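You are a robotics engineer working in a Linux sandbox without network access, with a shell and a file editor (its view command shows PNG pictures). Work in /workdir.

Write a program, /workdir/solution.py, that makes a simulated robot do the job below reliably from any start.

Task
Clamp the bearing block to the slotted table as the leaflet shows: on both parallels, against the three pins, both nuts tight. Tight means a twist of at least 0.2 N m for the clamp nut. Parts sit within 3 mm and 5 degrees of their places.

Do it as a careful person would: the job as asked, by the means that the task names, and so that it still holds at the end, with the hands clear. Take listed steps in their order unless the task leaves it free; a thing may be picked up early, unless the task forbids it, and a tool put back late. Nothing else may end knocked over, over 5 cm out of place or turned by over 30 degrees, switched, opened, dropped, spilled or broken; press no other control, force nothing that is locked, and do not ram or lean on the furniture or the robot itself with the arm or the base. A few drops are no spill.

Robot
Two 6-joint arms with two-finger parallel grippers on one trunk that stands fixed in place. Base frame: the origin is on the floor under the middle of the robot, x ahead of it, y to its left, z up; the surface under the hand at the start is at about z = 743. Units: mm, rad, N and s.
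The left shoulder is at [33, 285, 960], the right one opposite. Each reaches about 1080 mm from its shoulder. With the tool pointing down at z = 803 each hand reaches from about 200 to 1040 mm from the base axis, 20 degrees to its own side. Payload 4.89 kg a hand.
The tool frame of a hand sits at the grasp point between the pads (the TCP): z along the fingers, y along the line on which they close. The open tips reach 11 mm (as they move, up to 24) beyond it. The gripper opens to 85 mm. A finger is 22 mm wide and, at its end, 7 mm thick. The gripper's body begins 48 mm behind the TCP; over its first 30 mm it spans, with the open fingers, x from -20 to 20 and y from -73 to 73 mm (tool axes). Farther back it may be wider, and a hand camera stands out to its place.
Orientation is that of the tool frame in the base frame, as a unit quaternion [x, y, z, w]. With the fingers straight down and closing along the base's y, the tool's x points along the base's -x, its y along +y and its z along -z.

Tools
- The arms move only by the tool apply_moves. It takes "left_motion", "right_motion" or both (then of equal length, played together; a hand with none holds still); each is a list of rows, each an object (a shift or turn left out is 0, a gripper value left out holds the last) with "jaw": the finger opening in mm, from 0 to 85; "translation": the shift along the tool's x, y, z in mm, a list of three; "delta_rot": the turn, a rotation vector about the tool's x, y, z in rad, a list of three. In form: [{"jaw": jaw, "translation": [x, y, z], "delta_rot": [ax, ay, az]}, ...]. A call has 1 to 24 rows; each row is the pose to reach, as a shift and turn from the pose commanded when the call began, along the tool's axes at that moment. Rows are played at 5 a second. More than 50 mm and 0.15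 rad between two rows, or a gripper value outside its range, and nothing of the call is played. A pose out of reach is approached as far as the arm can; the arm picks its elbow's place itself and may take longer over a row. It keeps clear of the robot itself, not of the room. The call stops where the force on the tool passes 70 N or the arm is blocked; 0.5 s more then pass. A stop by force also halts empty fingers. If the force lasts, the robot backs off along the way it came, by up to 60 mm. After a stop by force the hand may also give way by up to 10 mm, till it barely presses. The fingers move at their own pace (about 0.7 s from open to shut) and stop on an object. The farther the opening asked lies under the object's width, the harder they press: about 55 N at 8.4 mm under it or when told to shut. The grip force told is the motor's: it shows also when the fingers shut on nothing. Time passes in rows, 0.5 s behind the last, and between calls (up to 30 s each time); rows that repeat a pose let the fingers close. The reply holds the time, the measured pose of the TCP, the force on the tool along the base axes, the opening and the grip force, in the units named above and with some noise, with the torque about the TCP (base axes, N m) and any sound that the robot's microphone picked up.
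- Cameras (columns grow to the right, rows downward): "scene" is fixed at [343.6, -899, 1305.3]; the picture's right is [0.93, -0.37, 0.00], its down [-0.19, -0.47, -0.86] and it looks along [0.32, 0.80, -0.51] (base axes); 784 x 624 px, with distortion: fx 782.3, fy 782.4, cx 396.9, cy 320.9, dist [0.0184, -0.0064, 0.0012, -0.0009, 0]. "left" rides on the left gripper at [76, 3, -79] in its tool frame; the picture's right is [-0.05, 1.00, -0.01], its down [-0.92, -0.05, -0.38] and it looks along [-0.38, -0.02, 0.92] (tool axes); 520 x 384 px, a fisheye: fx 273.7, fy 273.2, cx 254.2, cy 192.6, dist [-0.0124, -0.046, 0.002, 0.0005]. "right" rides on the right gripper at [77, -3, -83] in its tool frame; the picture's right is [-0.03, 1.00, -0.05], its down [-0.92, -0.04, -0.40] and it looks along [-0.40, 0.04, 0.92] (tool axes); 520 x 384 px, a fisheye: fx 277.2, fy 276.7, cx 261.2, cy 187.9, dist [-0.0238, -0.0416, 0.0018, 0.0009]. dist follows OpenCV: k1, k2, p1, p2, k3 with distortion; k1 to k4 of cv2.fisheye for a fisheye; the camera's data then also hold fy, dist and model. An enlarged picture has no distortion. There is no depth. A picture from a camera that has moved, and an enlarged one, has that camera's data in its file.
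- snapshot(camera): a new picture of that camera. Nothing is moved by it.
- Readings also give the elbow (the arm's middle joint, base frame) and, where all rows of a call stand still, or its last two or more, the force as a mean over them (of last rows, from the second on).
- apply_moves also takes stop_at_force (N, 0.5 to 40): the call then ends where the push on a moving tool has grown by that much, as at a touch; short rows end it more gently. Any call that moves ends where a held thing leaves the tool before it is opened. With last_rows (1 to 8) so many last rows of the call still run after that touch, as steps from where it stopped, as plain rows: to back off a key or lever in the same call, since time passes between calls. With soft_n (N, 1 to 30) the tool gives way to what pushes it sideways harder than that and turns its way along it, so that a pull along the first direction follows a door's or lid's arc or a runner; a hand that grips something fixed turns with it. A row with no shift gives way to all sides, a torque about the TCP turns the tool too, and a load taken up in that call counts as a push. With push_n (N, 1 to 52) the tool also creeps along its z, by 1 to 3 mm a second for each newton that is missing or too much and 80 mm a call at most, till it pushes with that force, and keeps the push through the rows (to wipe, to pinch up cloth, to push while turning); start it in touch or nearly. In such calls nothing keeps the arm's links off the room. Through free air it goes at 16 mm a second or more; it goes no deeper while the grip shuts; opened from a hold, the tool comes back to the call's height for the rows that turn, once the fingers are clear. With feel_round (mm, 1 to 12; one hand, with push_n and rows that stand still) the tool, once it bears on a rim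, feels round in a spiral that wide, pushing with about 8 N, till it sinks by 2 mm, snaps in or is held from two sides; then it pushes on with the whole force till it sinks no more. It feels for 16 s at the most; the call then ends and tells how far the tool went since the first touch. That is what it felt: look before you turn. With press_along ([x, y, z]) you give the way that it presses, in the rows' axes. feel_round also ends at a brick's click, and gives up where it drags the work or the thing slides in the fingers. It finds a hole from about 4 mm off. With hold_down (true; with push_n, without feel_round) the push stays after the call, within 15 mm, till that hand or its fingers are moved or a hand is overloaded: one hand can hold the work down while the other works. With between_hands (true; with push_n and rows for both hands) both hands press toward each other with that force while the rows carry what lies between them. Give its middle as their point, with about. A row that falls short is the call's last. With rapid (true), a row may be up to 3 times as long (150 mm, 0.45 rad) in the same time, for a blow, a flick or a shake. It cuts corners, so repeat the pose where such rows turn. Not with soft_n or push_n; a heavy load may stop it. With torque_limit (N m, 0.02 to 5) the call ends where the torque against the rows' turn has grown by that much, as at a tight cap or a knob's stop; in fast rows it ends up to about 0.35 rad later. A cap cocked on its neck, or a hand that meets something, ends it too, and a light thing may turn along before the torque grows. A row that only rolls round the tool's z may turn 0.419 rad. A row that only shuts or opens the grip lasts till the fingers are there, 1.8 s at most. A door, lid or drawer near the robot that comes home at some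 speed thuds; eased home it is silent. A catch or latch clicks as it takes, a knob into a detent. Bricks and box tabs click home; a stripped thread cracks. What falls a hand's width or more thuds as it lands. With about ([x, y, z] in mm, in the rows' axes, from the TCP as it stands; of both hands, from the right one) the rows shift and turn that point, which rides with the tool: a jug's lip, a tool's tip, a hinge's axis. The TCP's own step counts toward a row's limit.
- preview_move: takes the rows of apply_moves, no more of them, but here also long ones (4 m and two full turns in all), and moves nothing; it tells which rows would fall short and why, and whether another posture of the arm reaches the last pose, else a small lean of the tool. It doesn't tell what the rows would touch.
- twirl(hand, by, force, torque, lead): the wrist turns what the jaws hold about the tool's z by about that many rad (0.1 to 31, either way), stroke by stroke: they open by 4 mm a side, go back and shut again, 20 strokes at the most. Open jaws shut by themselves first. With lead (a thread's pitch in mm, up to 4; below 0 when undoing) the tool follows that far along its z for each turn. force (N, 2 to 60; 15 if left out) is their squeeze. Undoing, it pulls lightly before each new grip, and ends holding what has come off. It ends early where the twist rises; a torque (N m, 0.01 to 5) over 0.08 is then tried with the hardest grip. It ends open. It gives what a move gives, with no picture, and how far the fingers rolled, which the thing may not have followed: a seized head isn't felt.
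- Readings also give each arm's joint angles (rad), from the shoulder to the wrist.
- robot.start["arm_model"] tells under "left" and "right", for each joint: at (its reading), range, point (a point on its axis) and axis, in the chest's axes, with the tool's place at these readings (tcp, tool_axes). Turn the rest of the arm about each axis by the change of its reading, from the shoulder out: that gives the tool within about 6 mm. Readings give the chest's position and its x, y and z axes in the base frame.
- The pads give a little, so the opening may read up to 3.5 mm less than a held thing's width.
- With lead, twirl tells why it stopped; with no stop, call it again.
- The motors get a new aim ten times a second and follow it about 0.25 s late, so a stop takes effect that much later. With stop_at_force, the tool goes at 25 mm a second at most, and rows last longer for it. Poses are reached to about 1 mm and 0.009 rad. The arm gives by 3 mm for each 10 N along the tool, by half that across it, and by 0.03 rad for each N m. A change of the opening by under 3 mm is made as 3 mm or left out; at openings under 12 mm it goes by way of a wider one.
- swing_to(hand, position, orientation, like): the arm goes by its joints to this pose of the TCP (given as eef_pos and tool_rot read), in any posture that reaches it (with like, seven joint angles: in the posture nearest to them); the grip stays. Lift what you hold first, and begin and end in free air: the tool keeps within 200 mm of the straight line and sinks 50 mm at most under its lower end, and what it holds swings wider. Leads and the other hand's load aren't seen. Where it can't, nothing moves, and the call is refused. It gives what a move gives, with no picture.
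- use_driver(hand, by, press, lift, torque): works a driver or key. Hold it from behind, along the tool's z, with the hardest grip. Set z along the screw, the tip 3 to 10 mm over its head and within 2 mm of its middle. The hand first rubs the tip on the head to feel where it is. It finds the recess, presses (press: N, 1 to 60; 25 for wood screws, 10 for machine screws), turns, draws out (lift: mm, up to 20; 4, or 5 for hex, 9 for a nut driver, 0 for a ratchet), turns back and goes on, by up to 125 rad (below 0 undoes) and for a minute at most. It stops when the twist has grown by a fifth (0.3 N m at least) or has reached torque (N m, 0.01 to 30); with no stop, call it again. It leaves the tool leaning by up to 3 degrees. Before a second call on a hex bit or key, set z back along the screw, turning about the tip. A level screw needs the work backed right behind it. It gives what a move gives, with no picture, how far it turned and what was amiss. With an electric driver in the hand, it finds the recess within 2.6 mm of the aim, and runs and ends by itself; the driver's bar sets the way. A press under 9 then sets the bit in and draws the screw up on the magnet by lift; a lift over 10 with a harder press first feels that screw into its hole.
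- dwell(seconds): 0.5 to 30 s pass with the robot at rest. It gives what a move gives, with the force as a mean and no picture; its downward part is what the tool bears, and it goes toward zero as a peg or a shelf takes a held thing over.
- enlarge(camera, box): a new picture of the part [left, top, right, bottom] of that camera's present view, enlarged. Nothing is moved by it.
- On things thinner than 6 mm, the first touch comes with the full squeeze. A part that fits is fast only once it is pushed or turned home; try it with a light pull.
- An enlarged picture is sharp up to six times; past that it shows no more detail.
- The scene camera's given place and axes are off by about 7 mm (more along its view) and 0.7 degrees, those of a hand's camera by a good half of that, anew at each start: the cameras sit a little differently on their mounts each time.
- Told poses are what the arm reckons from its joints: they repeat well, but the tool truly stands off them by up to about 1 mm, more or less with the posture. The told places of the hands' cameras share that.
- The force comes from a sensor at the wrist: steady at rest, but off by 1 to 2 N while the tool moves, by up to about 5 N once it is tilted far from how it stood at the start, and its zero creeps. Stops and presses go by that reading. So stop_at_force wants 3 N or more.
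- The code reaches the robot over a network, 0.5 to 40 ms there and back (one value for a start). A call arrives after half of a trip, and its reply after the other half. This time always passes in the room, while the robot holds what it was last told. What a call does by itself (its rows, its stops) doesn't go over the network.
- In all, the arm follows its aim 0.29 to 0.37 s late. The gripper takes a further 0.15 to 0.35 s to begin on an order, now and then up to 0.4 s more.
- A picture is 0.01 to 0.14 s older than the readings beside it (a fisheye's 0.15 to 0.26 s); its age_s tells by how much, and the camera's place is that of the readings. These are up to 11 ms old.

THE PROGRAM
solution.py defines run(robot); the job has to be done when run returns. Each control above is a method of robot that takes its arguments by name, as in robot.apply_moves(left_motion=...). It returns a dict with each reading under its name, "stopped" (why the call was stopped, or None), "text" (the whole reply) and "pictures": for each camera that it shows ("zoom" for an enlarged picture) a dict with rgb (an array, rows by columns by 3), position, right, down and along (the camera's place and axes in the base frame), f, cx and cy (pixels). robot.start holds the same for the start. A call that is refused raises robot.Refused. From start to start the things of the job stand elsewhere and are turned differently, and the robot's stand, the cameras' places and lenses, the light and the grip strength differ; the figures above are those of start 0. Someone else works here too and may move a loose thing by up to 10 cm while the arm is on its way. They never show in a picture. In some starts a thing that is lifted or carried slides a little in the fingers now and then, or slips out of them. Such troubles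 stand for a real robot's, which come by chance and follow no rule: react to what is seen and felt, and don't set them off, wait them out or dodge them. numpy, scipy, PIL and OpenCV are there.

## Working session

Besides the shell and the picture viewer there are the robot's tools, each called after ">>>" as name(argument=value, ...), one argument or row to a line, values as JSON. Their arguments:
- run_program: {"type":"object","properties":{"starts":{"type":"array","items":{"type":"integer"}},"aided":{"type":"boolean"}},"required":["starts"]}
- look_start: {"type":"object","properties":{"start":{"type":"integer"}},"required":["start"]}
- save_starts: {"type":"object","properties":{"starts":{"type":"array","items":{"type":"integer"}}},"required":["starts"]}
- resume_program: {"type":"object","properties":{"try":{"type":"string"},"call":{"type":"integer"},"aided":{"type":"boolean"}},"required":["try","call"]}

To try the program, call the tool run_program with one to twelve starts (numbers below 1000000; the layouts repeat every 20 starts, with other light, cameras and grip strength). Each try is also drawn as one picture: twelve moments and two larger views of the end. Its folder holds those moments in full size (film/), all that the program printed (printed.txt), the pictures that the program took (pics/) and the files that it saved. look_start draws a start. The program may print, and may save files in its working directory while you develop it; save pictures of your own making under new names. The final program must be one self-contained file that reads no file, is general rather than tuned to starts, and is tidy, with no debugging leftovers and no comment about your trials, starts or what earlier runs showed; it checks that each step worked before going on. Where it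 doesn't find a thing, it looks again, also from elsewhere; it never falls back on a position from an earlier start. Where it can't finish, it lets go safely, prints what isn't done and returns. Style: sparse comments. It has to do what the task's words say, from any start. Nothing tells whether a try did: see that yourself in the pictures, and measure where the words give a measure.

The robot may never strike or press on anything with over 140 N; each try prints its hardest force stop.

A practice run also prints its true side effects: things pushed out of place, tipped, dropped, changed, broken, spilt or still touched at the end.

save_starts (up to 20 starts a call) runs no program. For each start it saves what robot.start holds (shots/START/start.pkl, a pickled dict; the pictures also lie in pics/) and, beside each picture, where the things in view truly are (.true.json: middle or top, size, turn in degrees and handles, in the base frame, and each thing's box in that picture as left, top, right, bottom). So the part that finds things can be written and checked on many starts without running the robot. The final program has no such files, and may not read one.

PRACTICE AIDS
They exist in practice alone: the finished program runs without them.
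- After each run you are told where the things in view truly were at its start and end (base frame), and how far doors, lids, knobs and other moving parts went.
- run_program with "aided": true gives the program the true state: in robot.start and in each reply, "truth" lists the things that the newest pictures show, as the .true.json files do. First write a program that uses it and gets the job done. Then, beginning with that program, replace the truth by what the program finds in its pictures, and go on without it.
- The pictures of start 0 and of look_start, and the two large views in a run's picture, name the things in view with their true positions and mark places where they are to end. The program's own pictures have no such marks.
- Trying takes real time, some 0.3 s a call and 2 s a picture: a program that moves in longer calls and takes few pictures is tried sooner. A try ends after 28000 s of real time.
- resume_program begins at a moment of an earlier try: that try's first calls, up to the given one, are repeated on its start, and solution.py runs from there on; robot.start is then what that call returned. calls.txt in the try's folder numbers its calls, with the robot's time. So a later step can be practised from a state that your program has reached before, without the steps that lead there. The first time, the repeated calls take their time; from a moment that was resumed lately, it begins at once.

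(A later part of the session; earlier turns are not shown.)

>>> run_program(
  starts=[1,2,7,8,17,18],
)

```text
start 1: the program ran to its end; ended at 1007 s after 555 calls; force stops 8, the hardest at 103 N; side effects: ts nut is still touched; picture: runs/011_start1/film.png
truly, at the start (base frame, mm): bearing block middle [770.0, -470.0, 753.0], turned -98.0 degrees; stop pin middle [911.0, 78.0, 765.0], turned 53.0 degrees; stop pin middle [795.0, 130.0, 765.0], turned 92.0 degrees; stop pin middle [869.0, -48.0, 765.0], turned 159.0 degrees; tee bolt middle [766.0, 43.0, 779.0], turned -112.0 degrees; ground parallel middle [640.0, 49.0, 750.0], turned 98.0 degrees; stepped packer middle [827.0, -237.0, 766.0], turned 141.0 degrees; slotted strap middle [561.0, -182.0, 749.0], turned -132.0 degrees; tee bolt middle [784.0, -375.0, 779.0], turned -116.0 degrees; ground parallel middle [438.0, -536.0, 750.0], turned 102.0 degrees; stepped packer middle [561.0, -428.0, 766.0], turned -43.0 degrees; slotted strap middle [509.0, -325.0, 749.0], turned -95.0 degrees; clamp nut middle [675.0, 172.0, 750.0], turned 161.0 degrees; clamp nut middle [674.0, -503.0, 750.0], turned -130.0 degrees; dowel block middle [852.0, 91.0, 754.0], turned -112.0 degrees
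truly, at the end (base frame, mm): bearing block middle [696.0, -200.0, 798.0], turned 80.0 degrees; stop pin middle [734.0, -176.0, 779.0], turned -112.0 degrees; stop pin middle [723.0, -235.0, 779.0], turned 96.0 degrees; stop pin middle [726.0, -149.0, 779.0], turned 160.0 degrees; tee bolt middle [714.0, -86.0, 793.0], turned -100.0 degrees; ground parallel middle [713.0, -203.0, 780.0], turned 79.0 degrees; stepped packer middle [675.0, -309.0, 796.0], turned -101.0 degrees; slotted strap middle [681.0, -276.0, 815.0], turned -100.0 degrees; tee bolt middle [684.0, -266.0, 794.0], turned -101.0 degrees; ground parallel middle [679.0, -196.0, 780.0], turned -101.0 degrees; stepped packer middle [724.0, -13.0, 770.0], turned -101.0 degrees; slotted strap middle [716.0, -85.0, 779.0], turned 80.0 degrees; clamp nut middle [711.0, -85.0, 835.0], turned 91.0 degrees; clamp nut middle [684.0, -266.0, 829.0], turned -55.0 degrees; dowel block middle [852.0, 91.0, 754.0], turned -112.0 degrees; leaflet middle [1000.0, -317.0, 875.0], turned -101.0 degrees
the pin has slid in the fingers
the pin has slid in the fingers
the pin has slid in the fingers
the pin has slid in the fingers
the pin has slid in the fingers
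the pin has slid in the fingers
a part slipped out of the fingers
the packer has slid in the fingers
the nut did not get tight
the left arm did not get there: stopped in row 5 (left hand): the force on the tool passed its limit at 95 N (the readings are from after the stop); the commanded pose is now the measured one
the left arm did not get there: stopped in row 10 (left hand): the force on the tool passed its limit at 74 N (the readings are from after the stop); the commanded pose is now the measured one
the left arm did not get there: stopped in row 7 (left hand): the force on the tool passed its limit at 80 N (the readings are from after the stop); the commanded pose is now the measured one
the left arm did not get there: stopped in row 6 (left hand): the force on the tool passed its limit at 85 N (the readings are from after the stop); the commanded pose is now the measured one
the left arm did not get there: stopped in row 6 (left hand): the force on the tool passed its limit at 91 N (the readings are from after the stop); the commanded pose is now the measured one
the left arm did not get there: stopped in row 5 (left hand): the force on the tool passed its limit at 95 N (the readings are from after the stop); the commanded pose is now the measured one
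the left arm did not get there: stopped in row 5 (left hand): the force on the tool passed its limit at 94 N (the readings are from after the stop); the commanded pose is now the measured one
the left arm did not get there: stopped in row 5 (left hand): the force on the tool passed its limit at 103 N (the readings are from after the stop); the commanded pose is now the measured one
calls 555 pics 147 real 914

start 2: the program ran to its end; ended at 399 s after 235 calls; force stops 0; side effects: ts stop is still touched; picture: runs/011_start2/film.png
truly, at the start (base frame, mm): bearing block middle [928.0, -78.0, 753.0], turned 48.0 degrees; stop pin middle [713.0, 559.0, 773.0], turned -82.0 degrees; stop pin middle [799.0, 444.0, 764.0], turned 77.0 degrees; stop pin middle [886.0, 234.0, 764.0], turned 14.0 degrees; tee bolt middle [656.0, 498.0, 778.0], turned -67.0 degrees; ground parallel middle [531.0, 235.0, 750.0], turned 54.0 degrees; stepped packer middle [692.0, 395.0, 765.0], turned 180.0 degrees; slotted strap middle [602.0, 399.0, 749.0], turned 139.0 degrees; tee bolt middle [873.0, 114.0, 778.0], turned -112.0 degrees; ground parallel middle [565.0, 120.0, 750.0], turned -123.0 degrees; stepped packer middle [881.0, 31.0, 765.0], turned -171.0 degrees; slotted strap middle [615.0, 30.0, 749.0], turned -1.0 degrees; clamp nut middle [586.0, 589.0, 750.0], turned 27.0 degrees; clamp nut middle [805.0, -152.0, 750.0], turned 4.0 degrees; dowel block middle [719.0, 512.0, 754.0], turned -82.0 degrees; stripper nut middle [736.0, -365.0, 749.0], turned 103.0 degrees
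truly, at the end (base frame, mm): bearing block middle [928.0, -78.0, 753.0], turned 48.0 degrees; stop pin middle [723.0, 344.0, 794.0], turned -100.0 degrees; stop pin middle [728.0, 263.0, 824.0], turned 76.0 degrees; stop pin middle [886.0, 234.0, 764.0], turned 14.0 degrees; tee bolt middle [656.0, 498.0, 778.0], turned -67.0 degrees; ground parallel middle [531.0, 235.0, 750.0], turned 54.0 degrees; stepped packer middle [692.0, 395.0, 765.0], turned 180.0 degrees; slotted strap middle [602.0, 399.0, 749.0], turned 139.0 degrees; tee bolt middle [873.0, 114.0, 778.0], turned -112.0 degrees; ground parallel middle [565.0, 120.0, 750.0], turned -123.0 degrees; stepped packer middle [881.0, 31.0, 765.0], turned -171.0 degrees; slotted strap middle [615.0, 30.0, 749.0], turned -1.0 degrees; clamp nut middle [586.0, 589.0, 750.0], turned 27.0 degrees; clamp nut middle [805.0, -152.0, 750.0], turned 4.0 degrees; dowel block middle [719.0, 512.0, 754.0], turned -82.0 degrees; leaflet middle [1015.0, 345.0, 875.0], turned -81.0 degrees
a part slipped out of the fingers
the pin has slid in the fingers
the pin has slid in the fingers
the pin has slid in the fingers
the pin has slid in the fingers
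the pin has slid in the fingers
the pin has slid in the fingers
the pin has slid in the fingers
the pin has slid in the fingers
the pin has slid in the fingers
calls 235 pics 88 real 389

start 7: the program ran to its end; ended at 489 s after 284 calls; force stops 0; side effects: none; picture: runs/011_start7/film.png
truly, at the start (base frame, mm): bearing block middle [931.0, -108.0, 745.0], turned 87.0 degrees; stop pin middle [749.0, 616.0, 757.0], turned -5.0 degrees; stop pin middle [882.0, 456.0, 757.0], turned 127.0 degrees; stop pin middle [769.0, 400.0, 757.0], turned 116.0 degrees; tee bolt middle [675.0, 472.0, 771.0], turned -72.0 degrees; ground parallel middle [611.0, 269.0, 742.0], turned -126.0 degrees; stepped packer middle [885.0, 521.0, 758.0], turned -84.0 degrees; slotted strap middle [631.0, 124.0, 741.0], turned -90.0 degrees; tee bolt middle [707.0, 13.0, 771.0], turned -79.0 degrees; ground parallel middle [549.0, 388.0, 742.0], turned 75.0 degrees; stepped packer middle [831.0, -188.0, 758.0], turned -149.0 degrees; slotted strap middle [917.0, 0.0, 741.0], turned -162.0 degrees; clamp nut middle [657.0, 552.0, 742.0], turned -27.0 degrees; clamp nut middle [997.0, -129.0, 742.0], turned -110.0 degrees; dowel block middle [806.0, 460.0, 746.0], turned -66.0 degrees
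truly, at the end (base frame, mm): bearing block middle [931.0, -108.0, 745.0], turned 87.0 degrees; stop pin middle [803.0, 242.0, 771.0], turned -24.0 degrees; stop pin middle [816.0, 184.0, 771.0], turned 127.0 degrees; stop pin middle [785.0, 263.0, 771.0], turned 116.0 degrees; tee bolt middle [762.0, 272.0, 785.0], turned -79.0 degrees; ground parallel middle [611.0, 269.0, 742.0], turned -126.0 degrees; stepped packer middle [885.0, 521.0, 758.0], turned -84.0 degrees; slotted strap middle [631.0, 124.0, 741.0], turned -90.0 degrees; tee bolt middle [792.0, 141.0, 785.0], turned -78.0 degrees; ground parallel middle [549.0, 388.0, 742.0], turned 75.0 degrees; stepped packer middle [831.0, -188.0, 758.0], turned -149.0 degrees; slotted strap middle [917.0, 0.0, 741.0], turned -162.0 degrees; clamp nut middle [657.0, 552.0, 742.0], turned -27.0 degrees; clamp nut middle [997.0, -129.0, 742.0], turned -110.0 degrees; leaflet middle [1049.0, 217.0, 867.0], turned -77.0 degrees; dowel block middle [806.0, 460.0, 746.0], turned -66.0 degrees
the bolt has slid in the fingers
the bolt has slid in the fingers
the bolt has slid in the fingers
the bolt has slid in the fingers
the bolt has slid in the fingers
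the bolt has slid in the fingers
the bolt has slid in the fingers
the bolt has slid in the fingers
calls 284 pics 101 real 492

start 8: the program did not end by itself; ended at 454 s after 250 calls; force stops 0; side effects: ts bolt is still touched; picture: runs/011_start8/film.png
truly, at the start (base frame, mm): bearing block middle [904.0, -217.0, 748.0], turned -85.0 degrees; stop pin middle [655.0, 182.0, 758.0], turned 142.0 degrees; stop pin middle [730.0, 146.0, 758.0], turned 70.0 degrees; stop pin middle [918.0, 113.0, 758.0], turned -87.0 degrees; tee bolt middle [747.0, 222.0, 771.0], turned -90.0 degrees; ground parallel middle [599.0, 50.0, 745.0], turned 170.0 degrees; stepped packer middle [729.0, 418.0, 759.0], turned -110.0 degrees; slotted strap middle [634.0, 117.0, 744.0], turned -26.0 degrees; tee bolt middle [690.0, -255.0, 771.0], turned -65.0 degrees; ground parallel middle [1034.0, -257.0, 745.0], turned -52.0 degrees; stepped packer middle [688.0, -362.0, 759.0], turned 99.0 degrees; slotted strap middle [618.0, -204.0, 744.0], turned 172.0 degrees; clamp nut middle [630.0, 246.0, 745.0], turned 148.0 degrees; clamp nut middle [661.0, -467.0, 745.0], turned 132.0 degrees
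truly, at the end (base frame, mm): bearing block middle [904.0, -217.0, 748.0], turned -85.0 degrees; stop pin middle [808.0, -76.0, 771.0], turned -38.0 degrees; stop pin middle [794.0, -1.0, 771.0], turned 70.0 degrees; stop pin middle [806.0, -22.0, 771.0], turned -167.0 degrees; tee bolt middle [619.0, -62.0, 796.0], turned -88.0 degrees; ground parallel middle [599.0, 50.0, 745.0], turned 170.0 degrees; stepped packer middle [729.0, 418.0, 759.0], turned -110.0 degrees; slotted strap middle [634.0, 117.0, 744.0], turned -26.0 degrees; tee bolt middle [779.0, -111.0, 784.0], turned 91.0 degrees; ground parallel middle [1034.0, -257.0, 745.0], turned -52.0 degrees; stepped packer middle [688.0, -362.0, 759.0], turned 99.0 degrees; slotted strap middle [618.0, -204.0, 744.0], turned 172.0 degrees; clamp nut middle [630.0, 246.0, 745.0], turned 148.0 degrees; clamp nut middle [661.0, -467.0, 745.0], turned 132.0 degrees; dowel block middle [903.0, 226.0, 749.0], turned -63.0 degrees
the pin has slid in the fingers
the pin has slid in the fingers
the pin has slid in the fingers
the pin has slid in the fingers
the bolt has slid in the fingers
a part slipped out of the fingers

start 17: the program ran to its end; ended at 1302 s after 746 calls; force stops 0; side effects: ts nut is still touched; picture: runs/011_start17/film.png
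truly, at the start (base frame, mm): bearing block middle [984.0, -220.0, 751.0], turned 107.0 degrees; stop pin middle [957.0, 241.0, 762.0], turned -67.0 degrees; stop pin middle [793.0, 254.0, 762.0], turned 175.0 degrees; stop pin middle [929.0, 107.0, 762.0], turned 45.0 degrees; tee bolt middle [843.0, 267.0, 775.0], turned -91.0 degrees; ground parallel middle [684.0, 73.0, 748.0], turned -59.0 degrees; stepped packer middle [657.0, 163.0, 763.0], turned -36.0 degrees; slotted strap middle [637.0, 366.0, 747.0], turned 56.0 degrees; tee bolt middle [900.0, -172.0, 775.0], turned -66.0 degrees; ground parallel middle [589.0, -23.0, 748.0], turned -111.0 degrees; stepped packer middle [647.0, -202.0, 763.0], turned 145.0 degrees; slotted strap middle [905.0, 16.0, 747.0], turned -39.0 degrees; clamp nut middle [748.0, 244.0, 748.0], turned 5.0 degrees; clamp nut middle [720.0, -384.0, 748.0], turned -124.0 degrees; dowel block middle [890.0, 298.0, 752.0], turned -91.0 degrees
truly, at the end (base frame, mm): bearing block middle [793.0, 34.0, 793.0], turned -91.0 degrees; stop pin middle [824.0, 62.0, 775.0], turned 134.0 degrees; stop pin middle [812.0, 86.0, 775.0], turned 179.0 degrees; stop pin middle [823.0, 5.0, 775.0], turned -145.0 degrees; tee bolt middle [793.0, 105.0, 788.0], turned -90.0 degrees; ground parallel middle [776.0, 35.0, 776.0], turned -90.0 degrees; stepped packer middle [794.0, 139.0, 791.0], turned 89.0 degrees; slotted strap middle [793.0, 107.0, 809.0], turned 89.0 degrees; tee bolt middle [791.0, -31.0, 788.0], turned -91.0 degrees; ground parallel middle [808.0, 34.0, 776.0], turned -91.0 degrees; stepped packer middle [792.0, -72.0, 791.0], turned -90.0 degrees; slotted strap middle [791.0, -39.0, 809.0], turned -91.0 degrees; clamp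 nut middle [793.0, 105.0, 828.0], turned 148.0 degrees; clamp nut middle [796.0, 95.0, 847.0], turned -44.0 degrees; dowel block middle [890.0, 298.0, 752.0], turned -91.0 degrees; leaflet middle [1098.0, 133.0, 873.0], turned -86.0 degrees
the pin has slid in the fingers
the pin has slid in the fingers
a part slipped out of the fingers
the pin has slid in the fingers
the bolt sits off its place
the bolt has slid in the fingers
a part slipped out of the fingers
the parallel has slid in the fingers
the strap has slid in the fingers
the strap has slid in the fingers
a part slipped out of the fingers
the nut has slid in the fingers
the nut did not catch the thread
the nut did not catch the thread
the nut did not catch the thread
the nut did not catch the thread
the nut did not catch the thread
the nut did not catch the thread
the nut did not catch the thread
the nut did not catch the thread
calls 746 pics 221 real 1187

start 18: the program ran to its end; ended at 1149 s after 624 calls; force stops 0; side effects: ts nut is still touched; picture: runs/011_start18/film.png
truly, at the start (base frame, mm): bearing block middle [754.0, -540.0, 746.0], turned -116.0 degrees; stop pin middle [1027.0, 83.0, 758.0], turned 130.0 degrees; stop pin middle [947.0, -36.0, 758.0], turned 69.0 degrees; stop pin middle [818.0, 39.0, 758.0], turned -115.0 degrees; tee bolt middle [696.0, 52.0, 772.0], turned -78.0 degrees; ground parallel middle [611.0, -36.0, 743.0], turned -168.0 degrees; stepped packer middle [685.0, 104.0, 759.0], turned 115.0 degrees; slotted strap middle [586.0, 20.0, 742.0], turned -137.0 degrees; tee bolt middle [774.0, -420.0, 772.0], turned -88.0 degrees; ground parallel middle [617.0, -133.0, 743.0], turned 16.0 degrees; stepped packer middle [599.0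, -323.0, 759.0], turned 46.0 degrees; slotted strap middle [599.0, -470.0, 742.0], turned -14.0 degrees; clamp nut middle [816.0, 240.0, 743.0], turned 139.0 degrees; clamp nut middle [638.0, -615.0, 743.0], turned -6.0 degrees; die spring middle [609.0, -676.0, 761.0], turned -147.0 degrees; guide pillar middle [686.0, -718.0, 792.0], turned -50.0 degrees
truly, at the end (base frame, mm): bearing block middle [746.0, -172.0, 790.0], turned -102.0 degrees; stop pin middle [776.0, -125.0, 772.0], turned 52.0 degrees; stop pin middle [783.0, -151.0, 772.0], turned 71.0 degrees; stop pin middle [771.0, -209.0, 772.0], turned -75.0 degrees; tee bolt middle [761.0, -103.0, 786.0], turned -102.0 degrees; ground parallel middle [729.0, -170.0, 773.0], turned 78.0 degrees; stepped packer middle [768.0, -65.0, 788.0], turned 78.0 degrees; slotted strap middle [729.0, -246.0, 807.0], turned -102.0 degrees; tee bolt middle [732.0, -237.0, 786.0], turned 78.0 degrees; stepped packer middle [723.0, -280.0, 788.0], turned -102.0 degrees; slotted strap middle [763.0, -99.0, 807.0], turned 79.0 degrees; clamp nut middle [760.0, -107.0, 833.0], turned -90.0 degrees; clamp nut middle [732.0, -237.0, 821.0], turned 123.0 degrees; dowel block middle [864.0, 82.0, 747.0], turned -59.0 degrees; leaflet middle [1051.0, -174.0, 869.0], turned -102.0 degrees
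the pin has slid in the fingers
the pin has slid in the fingers
the pin has slid in the fingers
the parallel has slid in the fingers
the nut has slid in the fingers
the nut did not get tight
the left arm did not get there: it fell short
the left arm did not get there: it fell short
the nut did not catch the thread
the nut did not catch the thread
the nut did not catch the thread
the nut did not catch the thread
the nut did not catch the thread
calls 624 pics 157 real 1066
```

```bash
cd /workdir; python3 dev/rep.py 011
```

```text
011_start1 placed 13 max par1.6/-0.2° par1.6/-0.1° low  twist ['0.79']
     75:HOLD pin slid 5.1
     76:the pin has slid in the fingers
     79:HOLD pin slid 6.5
     98:HOLD pin slid 4.3
     99:the pin has slid in the fingers
     102:HOLD pin slid 2.2
     120:HOLD pin slid 2.8
     121:the pin has slid in the fingers
     142:HOLD pin slid 2.6
     143:the pin has slid in the fingers
     164:HOLD pin slid 3.5
     165:the pin has slid in the fingers
011_start2 placed 0 max  low  twist []
     SLIP pin #78 sight<set_pin [-68.2 20.9 155.5]
     74:HOLD pin slid 1.6
     75:the pin has slid in the fingers
     78:HOLD pin slid 1.7
     96:HOLD pin slid 4.5
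     97:the pin has slid in the fingers
     100:HOLD pin slid 3.2
     118:HOLD pin slid 4.6
     119:the pin has slid in the fingers
     122:HOLD pin slid 3.6
     140:HOLD pin slid 4.7
     141:the pin has slid in the fingers
011_start7 placed 5 max bol0.3/-2.1° bol1.7/1.9° low bol0.50 twist []
     139:HOLD bolt slid 2.5
     140:the bolt has slid in the fingers
     144:HOLD bolt slid 2.0
     163:HOLD bolt slid 2.0
     164:the bolt has slid in the fingers
     168:HOLD bolt slid 3.1
     187:HOLD bolt slid 1.8
     188:the bolt has slid in the fingers
     192:HOLD bolt slid 1.3
     211:HOLD bolt slid 2.3
     212:the bolt has slid in the fingers
     216:HOLD bolt slid 3.5
011_start8 placed 4 max  low  twist []
     75:HOLD pin slid 2.5
     76:the pin has slid in the fingers
     79:HOLD pin slid 7.0
     98:HOLD pin slid 2.1
     99:the pin has slid in the fingers
     102:HOLD pin slid 5.3
     120:HOLD pin slid 1.8
     121:the pin has slid in the fingers
     142:HOLD pin slid 1.4
     163:HOLD pin slid 2.8
     164:the pin has slid in the fingers
     167:HOLD pin slid 2.9
011_start17 placed 12 max bol1.6/3.0° bol1.7/-0.8° str1.9/0.0° low  twist []
     75:HOLD pin slid 6.0
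     76:the pin has slid in the fingers
     79:HOLD pin slid 7.2
     97:HOLD pin slid 5.2
     98:the pin has slid in the fingers
     101:HOLD pin slid 5.2
     SLIP pin #142 sight<set_pin [-62.8 122.8 150.5]
     160:HOLD pin slid 5.8
     178:HOLD pin slid 3.9
     179:the pin has slid in the fingers
     182:HOLD pin slid 2.3
     229:the bolt sits off its place
011_start18 placed 13 max bol1.4/-0.4° low bol0.48 twist ['0.44']
     95:HOLD pin slid 3.3
     96:the pin has slid in the fingers
     99:HOLD pin slid 4.0
     118:HOLD pin slid 1.7
     119:the pin has slid in the fingers
     123:HOLD pin slid 4.3
     141:HOLD pin slid 3.1
     142:the pin has slid in the fingers
     146:HOLD pin slid 5.4
     164:HOLD pin slid 1.3
     205:HOLD bolt slid 1.5
     250:HOLD parallel slid 1.6
```

```bash
cd /workdir && wc -l src/*.py dev/*.py && cat mk.sh && cat src/a_core.py src/b_parts.py
```

```text
   147 src/a_core.py
   139 src/b_parts.py
   199 src/c_view.py
   146 src/d_arm.py
    77 src/e_find.py
   180 src/f_detect.py
   214 src/g_plan.py
   429 src/h_job.py
    37 dev/base0.py
    24 dev/e1.py
    27 dev/e2.py
    50 dev/e3.py
    24 dev/e4.py
     8 dev/ed.py
    99 dev/log.py
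    28 dev/m1.py
    50 dev/off.py
    17 dev/rep.py
    18 dev/show.py
    16 dev/t1.py
    15 dev/t2.py
     8 dev/t3.py
    26 dev/t4.py
     6 dev/t5.py
    18 dev/t6.py
    18 dev/t7.py
     9 dev/u.py
  2029 total
#!/bin/sh
cd /workdir; cat src/*.py > solution.py; [ "$1" = final ] || cat dev/log.py $1 >> solution.py; python3 -m py_compile solution.py
"""Clamps the bearing block to the slotted table, step by step as the leaflet shows."""
import itertools

import cv2
import numpy as np
from scipy import ndimage
from scipy.spatial.transform import Rotation

X, Y, Z = np.eye(3)


# ---------------------------------------------------------------- poses

def pose(at=(0, 0, 0), turn=(0, 0, 0)):
    T = np.eye(4)
    T[:3, :3] = Rotation.from_rotvec(np.array(turn, float)).as_matrix()
    T[:3, 3] = at
    return T


def flat(x, y, z, yaw=0.0):
    return pose((x, y, z), (0, 0, yaw))


def inv(T):
    return np.linalg.inv(T)


def apply(T, points):
    return np.asarray(points) @ T[:3, :3].T + T[:3, 3]


def shifted(T, by):
    T = T.copy()
    T[:3, 3] += by
    return T


def turned(T, turn, about=None):
    about = T[:3, 3] if about is None else np.asarray(about)
    return pose(about, turn) @ shifted(T, -about)


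def rotvec(T):
    return Rotation.from_matrix(T[:3, :3]).as_rotvec()


def norm(v):
    return np.sqrt(np.einsum("...i,...i", v, v))


def unit(v):
    return v / np.maximum(norm(v), 1e-9)[..., None]


def heading(v):
    return np.arctan2(v[1], v[0])


def wrap(angle, period=2 * np.pi):
    return (angle + period / 2) % period - period / 2


def swing(a, b):
    """The shortest turn that takes direction a to direction b."""
    axis = np.cross(a, b)
    return unit(axis) * np.arctan2(norm(axis), a @ b)


DOWN = pose(turn=np.pi * Y)


# ---------------------------------------------------------------- shapes

def rect(x0, x1, y0, y1):
    (x0, x1), (y0, y1) = sorted((x0, x1)), sorted((y0, y1))
    return np.array([[x0, y0], [x1, y0], [x1, y1], [x0, y1]], float)


def disc(r, x=0.0, y=0.0, stretch=0.0, sides=24):
    a = (np.arange(sides) + 0.5) * 2 * np.pi / sides
    return np.c_[x + r * np.cos(a) + stretch * np.sign(np.cos(a)), y + r * np.sin(a)]


def outward(outline):
    along = unit(np.roll(outline, -1, 0) - outline)
    return np.c_[along[:, 1], -along[:, 0], np.zeros(len(along))]


class Shape:
    """Convex prisms (outline, bottom, top) with rims of holes (outline, height, facing)."""

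    def __init__(self, prisms, rims=(), scale=1.0, spacing=2.0):
        self.planes, self.corners, self.rims = [], [], []
        lines = []
        for outline, low, high in prisms:
            outline, low, high = outline * scale, low * scale, high * scale
            sides = outward(outline)
            foot, top = (np.c_[outline, np.full(len(outline), z)] for z in (low, high))
            self.planes.append((np.vstack([sides, Z, -Z]), np.r_[(sides * foot).sum(1), high, -low]))
            self.corners.append(np.vstack([foot, top]))
            for i in range(len(outline)):
                lines += [(foot[i - 1], foot[i], sides[i - 1], -Z, 0), (top[i - 1], top[i], sides[i - 1], Z, 0),
                          (foot[i], top[i], sides[i - 1], sides[i], 0)]
        for outline, z, facing in rims:
            ring = np.c_[outline, np.full(len(outline), z)] * scale
            self.rims.append(ring)
            lines += [(ring[i - 1], ring[i], facing * Z, facing * Z, 1) for i in range(len(ring))]
        every = np.vstack(self.corners)
        self.low, self.high = every.min(0), every.max(0)
        self.middle = (self.low + self.high) / 2
        self.radius = norm(every - self.middle).max()
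        self.sample_edges(lines, spacing * scale)

    def sample_edges(self, lines, spacing):
        rows = []
        for a, b, one, other, rim in lines:
            n = max(1, round(norm(b - a) / spacing))
            rows += [np.r_[a + (b - a) * (i + 0.5) / n, unit(b - a), one, other, rim, norm(b - a) / n]
                     for i in range(n)]
        rows = np.array(rows)
        at, one, other = rows[:, :3], rows[:, 6:9], rows[:, 9:12]
        a, b, c = (self.distance(at + 0.05 * d) < -0.01 for d in (one - other, other - one, one + other))
        rows = rows[~((a ^ b) & ~c | a & b & c)]
        self.points, self.tangents, self.one, self.other = (rows[:, i:i + 3] for i in (0, 3, 6, 9))
        self.on_rim, self.lengths = rows[:, 12] > 0, rows[:, 13]
        self.smooth = ((self.one * self.other).sum(1) > 0.8) & ~self.on_rim

    def distance(self, points):
        """A lower bound on the distance to the surface, negative inside."""
        return np.min([(points @ n.T - d).max(-1) for n, d in self.planes], axis=0)

    def hides(self, eye, points, grow=-0.05):
        hidden = np.zeros(len(points), bool)
        for normals, offsets in self.planes:
            start = normals @ eye - offsets - grow
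            rate = (points - eye) @ normals.T + 1e-9
            cut = -start / rate
            hidden |= np.where(rate < 0, cut, 0).max(1) < np.minimum(np.where(rate > 0, cut, 1).min(1), 1)
        return hidden

    def visible_edges(self, eye):
        sight = eye - self.points
        one, other = (sight * self.one).sum(1) > 0, (sight * self.other).sum(1) > 0
        index = np.flatnonzero(np.where(self.smooth, one ^ other, one | other))
        index = index[~self.hides(eye, self.points[index])]
        return index, (one ^ other)[index]


# ---------------------------------------------------------------- the set-up, in mm at scale 1
# Table axes: x to the robot's right along the slots, y away from it, z up from the bench.

LEDGE, UNDERCUT, TOP = 13, 20.5, 28
HOLES = ((-51, 19), (-28, 31), (28, 31))
PITCH = 1.25
SIGNS = (1, -1)


def blunt(a, b, cut=1.8):
    return np.array([[a, cut - b], [a, b - cut], [a - cut, b], [cut - a, b],
                     [-a, b - cut], [-a, cut - b], [cut - a, -b], [a - cut, -b]])


def table_shape(scale, detailed=True):
    prisms = [(rect(-154, 154, -75, 75), 0, LEDGE)]
    prisms += [(rect(i * 80, i * 110, j * 75, j * 97), 0, 8) for i in SIGNS for j in SIGNS]
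    if not detailed:
        return Shape(prisms + [(rect(-132, 132, -75, 75), LEDGE, TOP)], (), scale, 4)
    for j in SIGNS:
        prisms += [(rect(-132, 132, j * a, j * b), UNDERCUT, TOP) for a, b in ((5.3, 46.7), (57.2, 75))]
        prisms += [(rect(-132, 132, j * a, j * b), LEDGE, UNDERCUT) for a, b in ((9.7, 42.3), (61.7, 75))]
        prisms += [(disc(5.5, i * 95, j * 87, sides=12), 8, 15) for i in SIGNS]
    return Shape(prisms, [(disc(6.3, x, y), TOP, 1) for x, y in HOLES], scale, 4)


def through(outlines, height):
    return [(outline, z, facing) for outline in outlines for z, facing in ((0, -1), (height, 1))]


STRAP = np.array([[-38, -12], [27, -12], [38, -7], [38, 7], [27, 12], [-38, 12]], float)
DRAWINGS = {
    "pin": ([(disc(5.95), 0.4, 41.6)], []),
    "bolt": ([(blunt(13, 8.4), 0, 6.5), (disc(3.95), 6.5, 68.2)], []),
    "parallel": ([(rect(-40, 40, -6, 6), 0, 14)], []),
    "block": ([(blunt(45, 25), 0, 20)],
              through([disc(13.1)] + [disc(3.3, 23 * i, 15 * j, sides=12) for i in SIGNS for j in SIGNS], 20)),
    "packer": ([(rect(a, b, -13, 13), 0, h) for a, b, h in ((-19, -7, 44), (-7, 7, 34), (7, 19, 22))], []),
    "strap": ([(STRAP, 0, 12)], through([disc(4.5, 6, 0, 11.6)], 12)),
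    "nut": ([(disc(11), 0, 4), (disc(13.8), 4, 14)], through([disc(4.6)], 14)),
    "small nut": ([(disc(9), 0, 4), (disc(11.2), 4, 13)], through([disc(3.7)], 13)),
    "dowel block": ([(blunt(65, 22), 0, 22)], [(disc(6.5, x), 22, 1) for x in (-45, 0, 45)]),
}
ROUND = ("pin", "nut", "small nut")
# The half turns that leave a part as it was, and the faces it can lie on, as directions that then point down.
SAME = {"pin": [X], "bolt": [Z], "parallel": [X, Y, Z], "block": [X, Y, Z], "strap": [X], "dowel block": [Z]}
OTHER_FACES = {"pin": [X], "bolt": [(0, 1, 0.072), (1, 0, 0.147)], "parallel": [Y], "block": [Y], "strap": [Y],
               "packer": [Y, -Y, -X, (0.66, 0, 0.75)], "nut": [Z, X]}
SHEET = Shape([(rect(-210, 210, 0, 297), -1, 0)], spacing=8)
SHEET_LEAN = pose((0, 0, 4), np.radians(60) * X)
STAND = Shape([(np.array([[0, 0], [195, 0], [195, 262], [148, 262]], float), -211, 211)], spacing=10)
# What bounds the room over the bench that the table is bolted to.
WALLS = Shape([(rect(-740, -640, -900, 540), 0, 900), (rect(-640, 1100, 440, 540), 0, 900),
               (rect(620, 1100, 190, 440), 0, 270)], spacing=400)


def resting(shape, face):
    """The pose in which a shape lies on that face, its middle over the origin."""
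    face = unit(np.array(face, float))
    T = pose(turn=np.pi * X if face[2] > 0.999 else swing(face, -Z))
    corners = apply(T, np.vstack(shape.corners))
    return shifted(T, -np.r_[(corners.min(0) + corners.max(0))[:2] / 2, corners[:, 2].min()])


class Thing:
    """A shape at a pose. score: the share of its edges that was seen; place: where it has been fitted."""

    def __init__(self, kind, shape, T, score=0.0):
        self.kind, self.shape, self.T, self.score, self.place = kind, shape, T, score, None

    def at(self, T):
        return Thing(self.kind, self.shape, T)

    @property
    def middle(self):
        return apply(self.T, self.shape.middle)

    @property
    def points(self):
        return apply(self.T, self.shape.points)

    def distance(self, points):
        return self.shape.distance(apply(inv(self.T), points))

    def hides(self, eye, points):
        toward = self.middle - eye
        hidden = (unit(points - eye) @ toward) ** 2 > toward @ toward - self.shape.radius ** 2
        if hidden.any():
            hidden[hidden] = self.shape.hides(apply(inv(self.T), eye), apply(inv(self.T), points[hidden]))
        return hidden


class Beyond:
    """Keeps edges out of a fit that lie far from the point that matters."""

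    def __init__(self, point, radius):
        self.point, self.radius = point, radius

    def hides(self, eye, points):
        return norm(points - self.point) > self.radius


# ---------------------------------------------------------------- the gripper

FROM_HAND = np.eye(4)[[2, 0, 1, 3]]
PALM = np.array(list(itertools.product((-35, 35), (-66, -100), (-20, 24))))
HANDS = {}


def fingertip(opening):
    """How far the tips reach beyond the TCP."""
    return np.sqrt(57.5 ** 2 - (opening - 11) ** 2 / 4) - 33.1


def bar(a, b, half):
    a, b = np.array(a), np.array(b)
    side = unit(b - a)[::-1] * [half, -half]
    return [a + side, b + side, b - side, a - side]


def hand_shape(opening):
    """Outlines in the tool's (y, z), drawn out along its x; FROM_HAND takes them to the tool frame."""
    opening = round(opening)
    if opening not in HANDS:
        tip = np.array([opening / 2, fingertip(opening)])
        finger = [(tip + rect(0, 7, -38, 0), 11),
                  (tip + [[2, -2], [9.5, -2], [15, -35], [2, -35]], 8),
                  (tip + [[1, -38], [16, -33], [32, -46], [32, -57], [1, -52]], 14),
                  (bar(tip + [7.5, -42], [13, -78], 7), 19.5),
                  (bar(tip + [26, -51], [55 + 0.1 * opening, -62 - 0.3 * opening], 8), 14),
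                  (rect(30, 73, -95, -58), 14)]
        pieces = [(np.array(outline) * [side, 1], -half, half) for outline, half in finger for side in SIGNS]
        pieces += [(rect(-30, 30, -80, -48), -20, 20), (rect(-40, 40, -200, -62), -38, 38),
                   (rect(-20, 20, -125, -60), 56, 100), (rect(-18, 18, -130, -70), -62, -38)]
        HANDS[opening] = Shape([(cv2.convexHull(np.float32(outline))[:, 0].astype(float), low, high)
                                for outline, low, high in pieces], spacing=15)
    return HANDS[opening]
```

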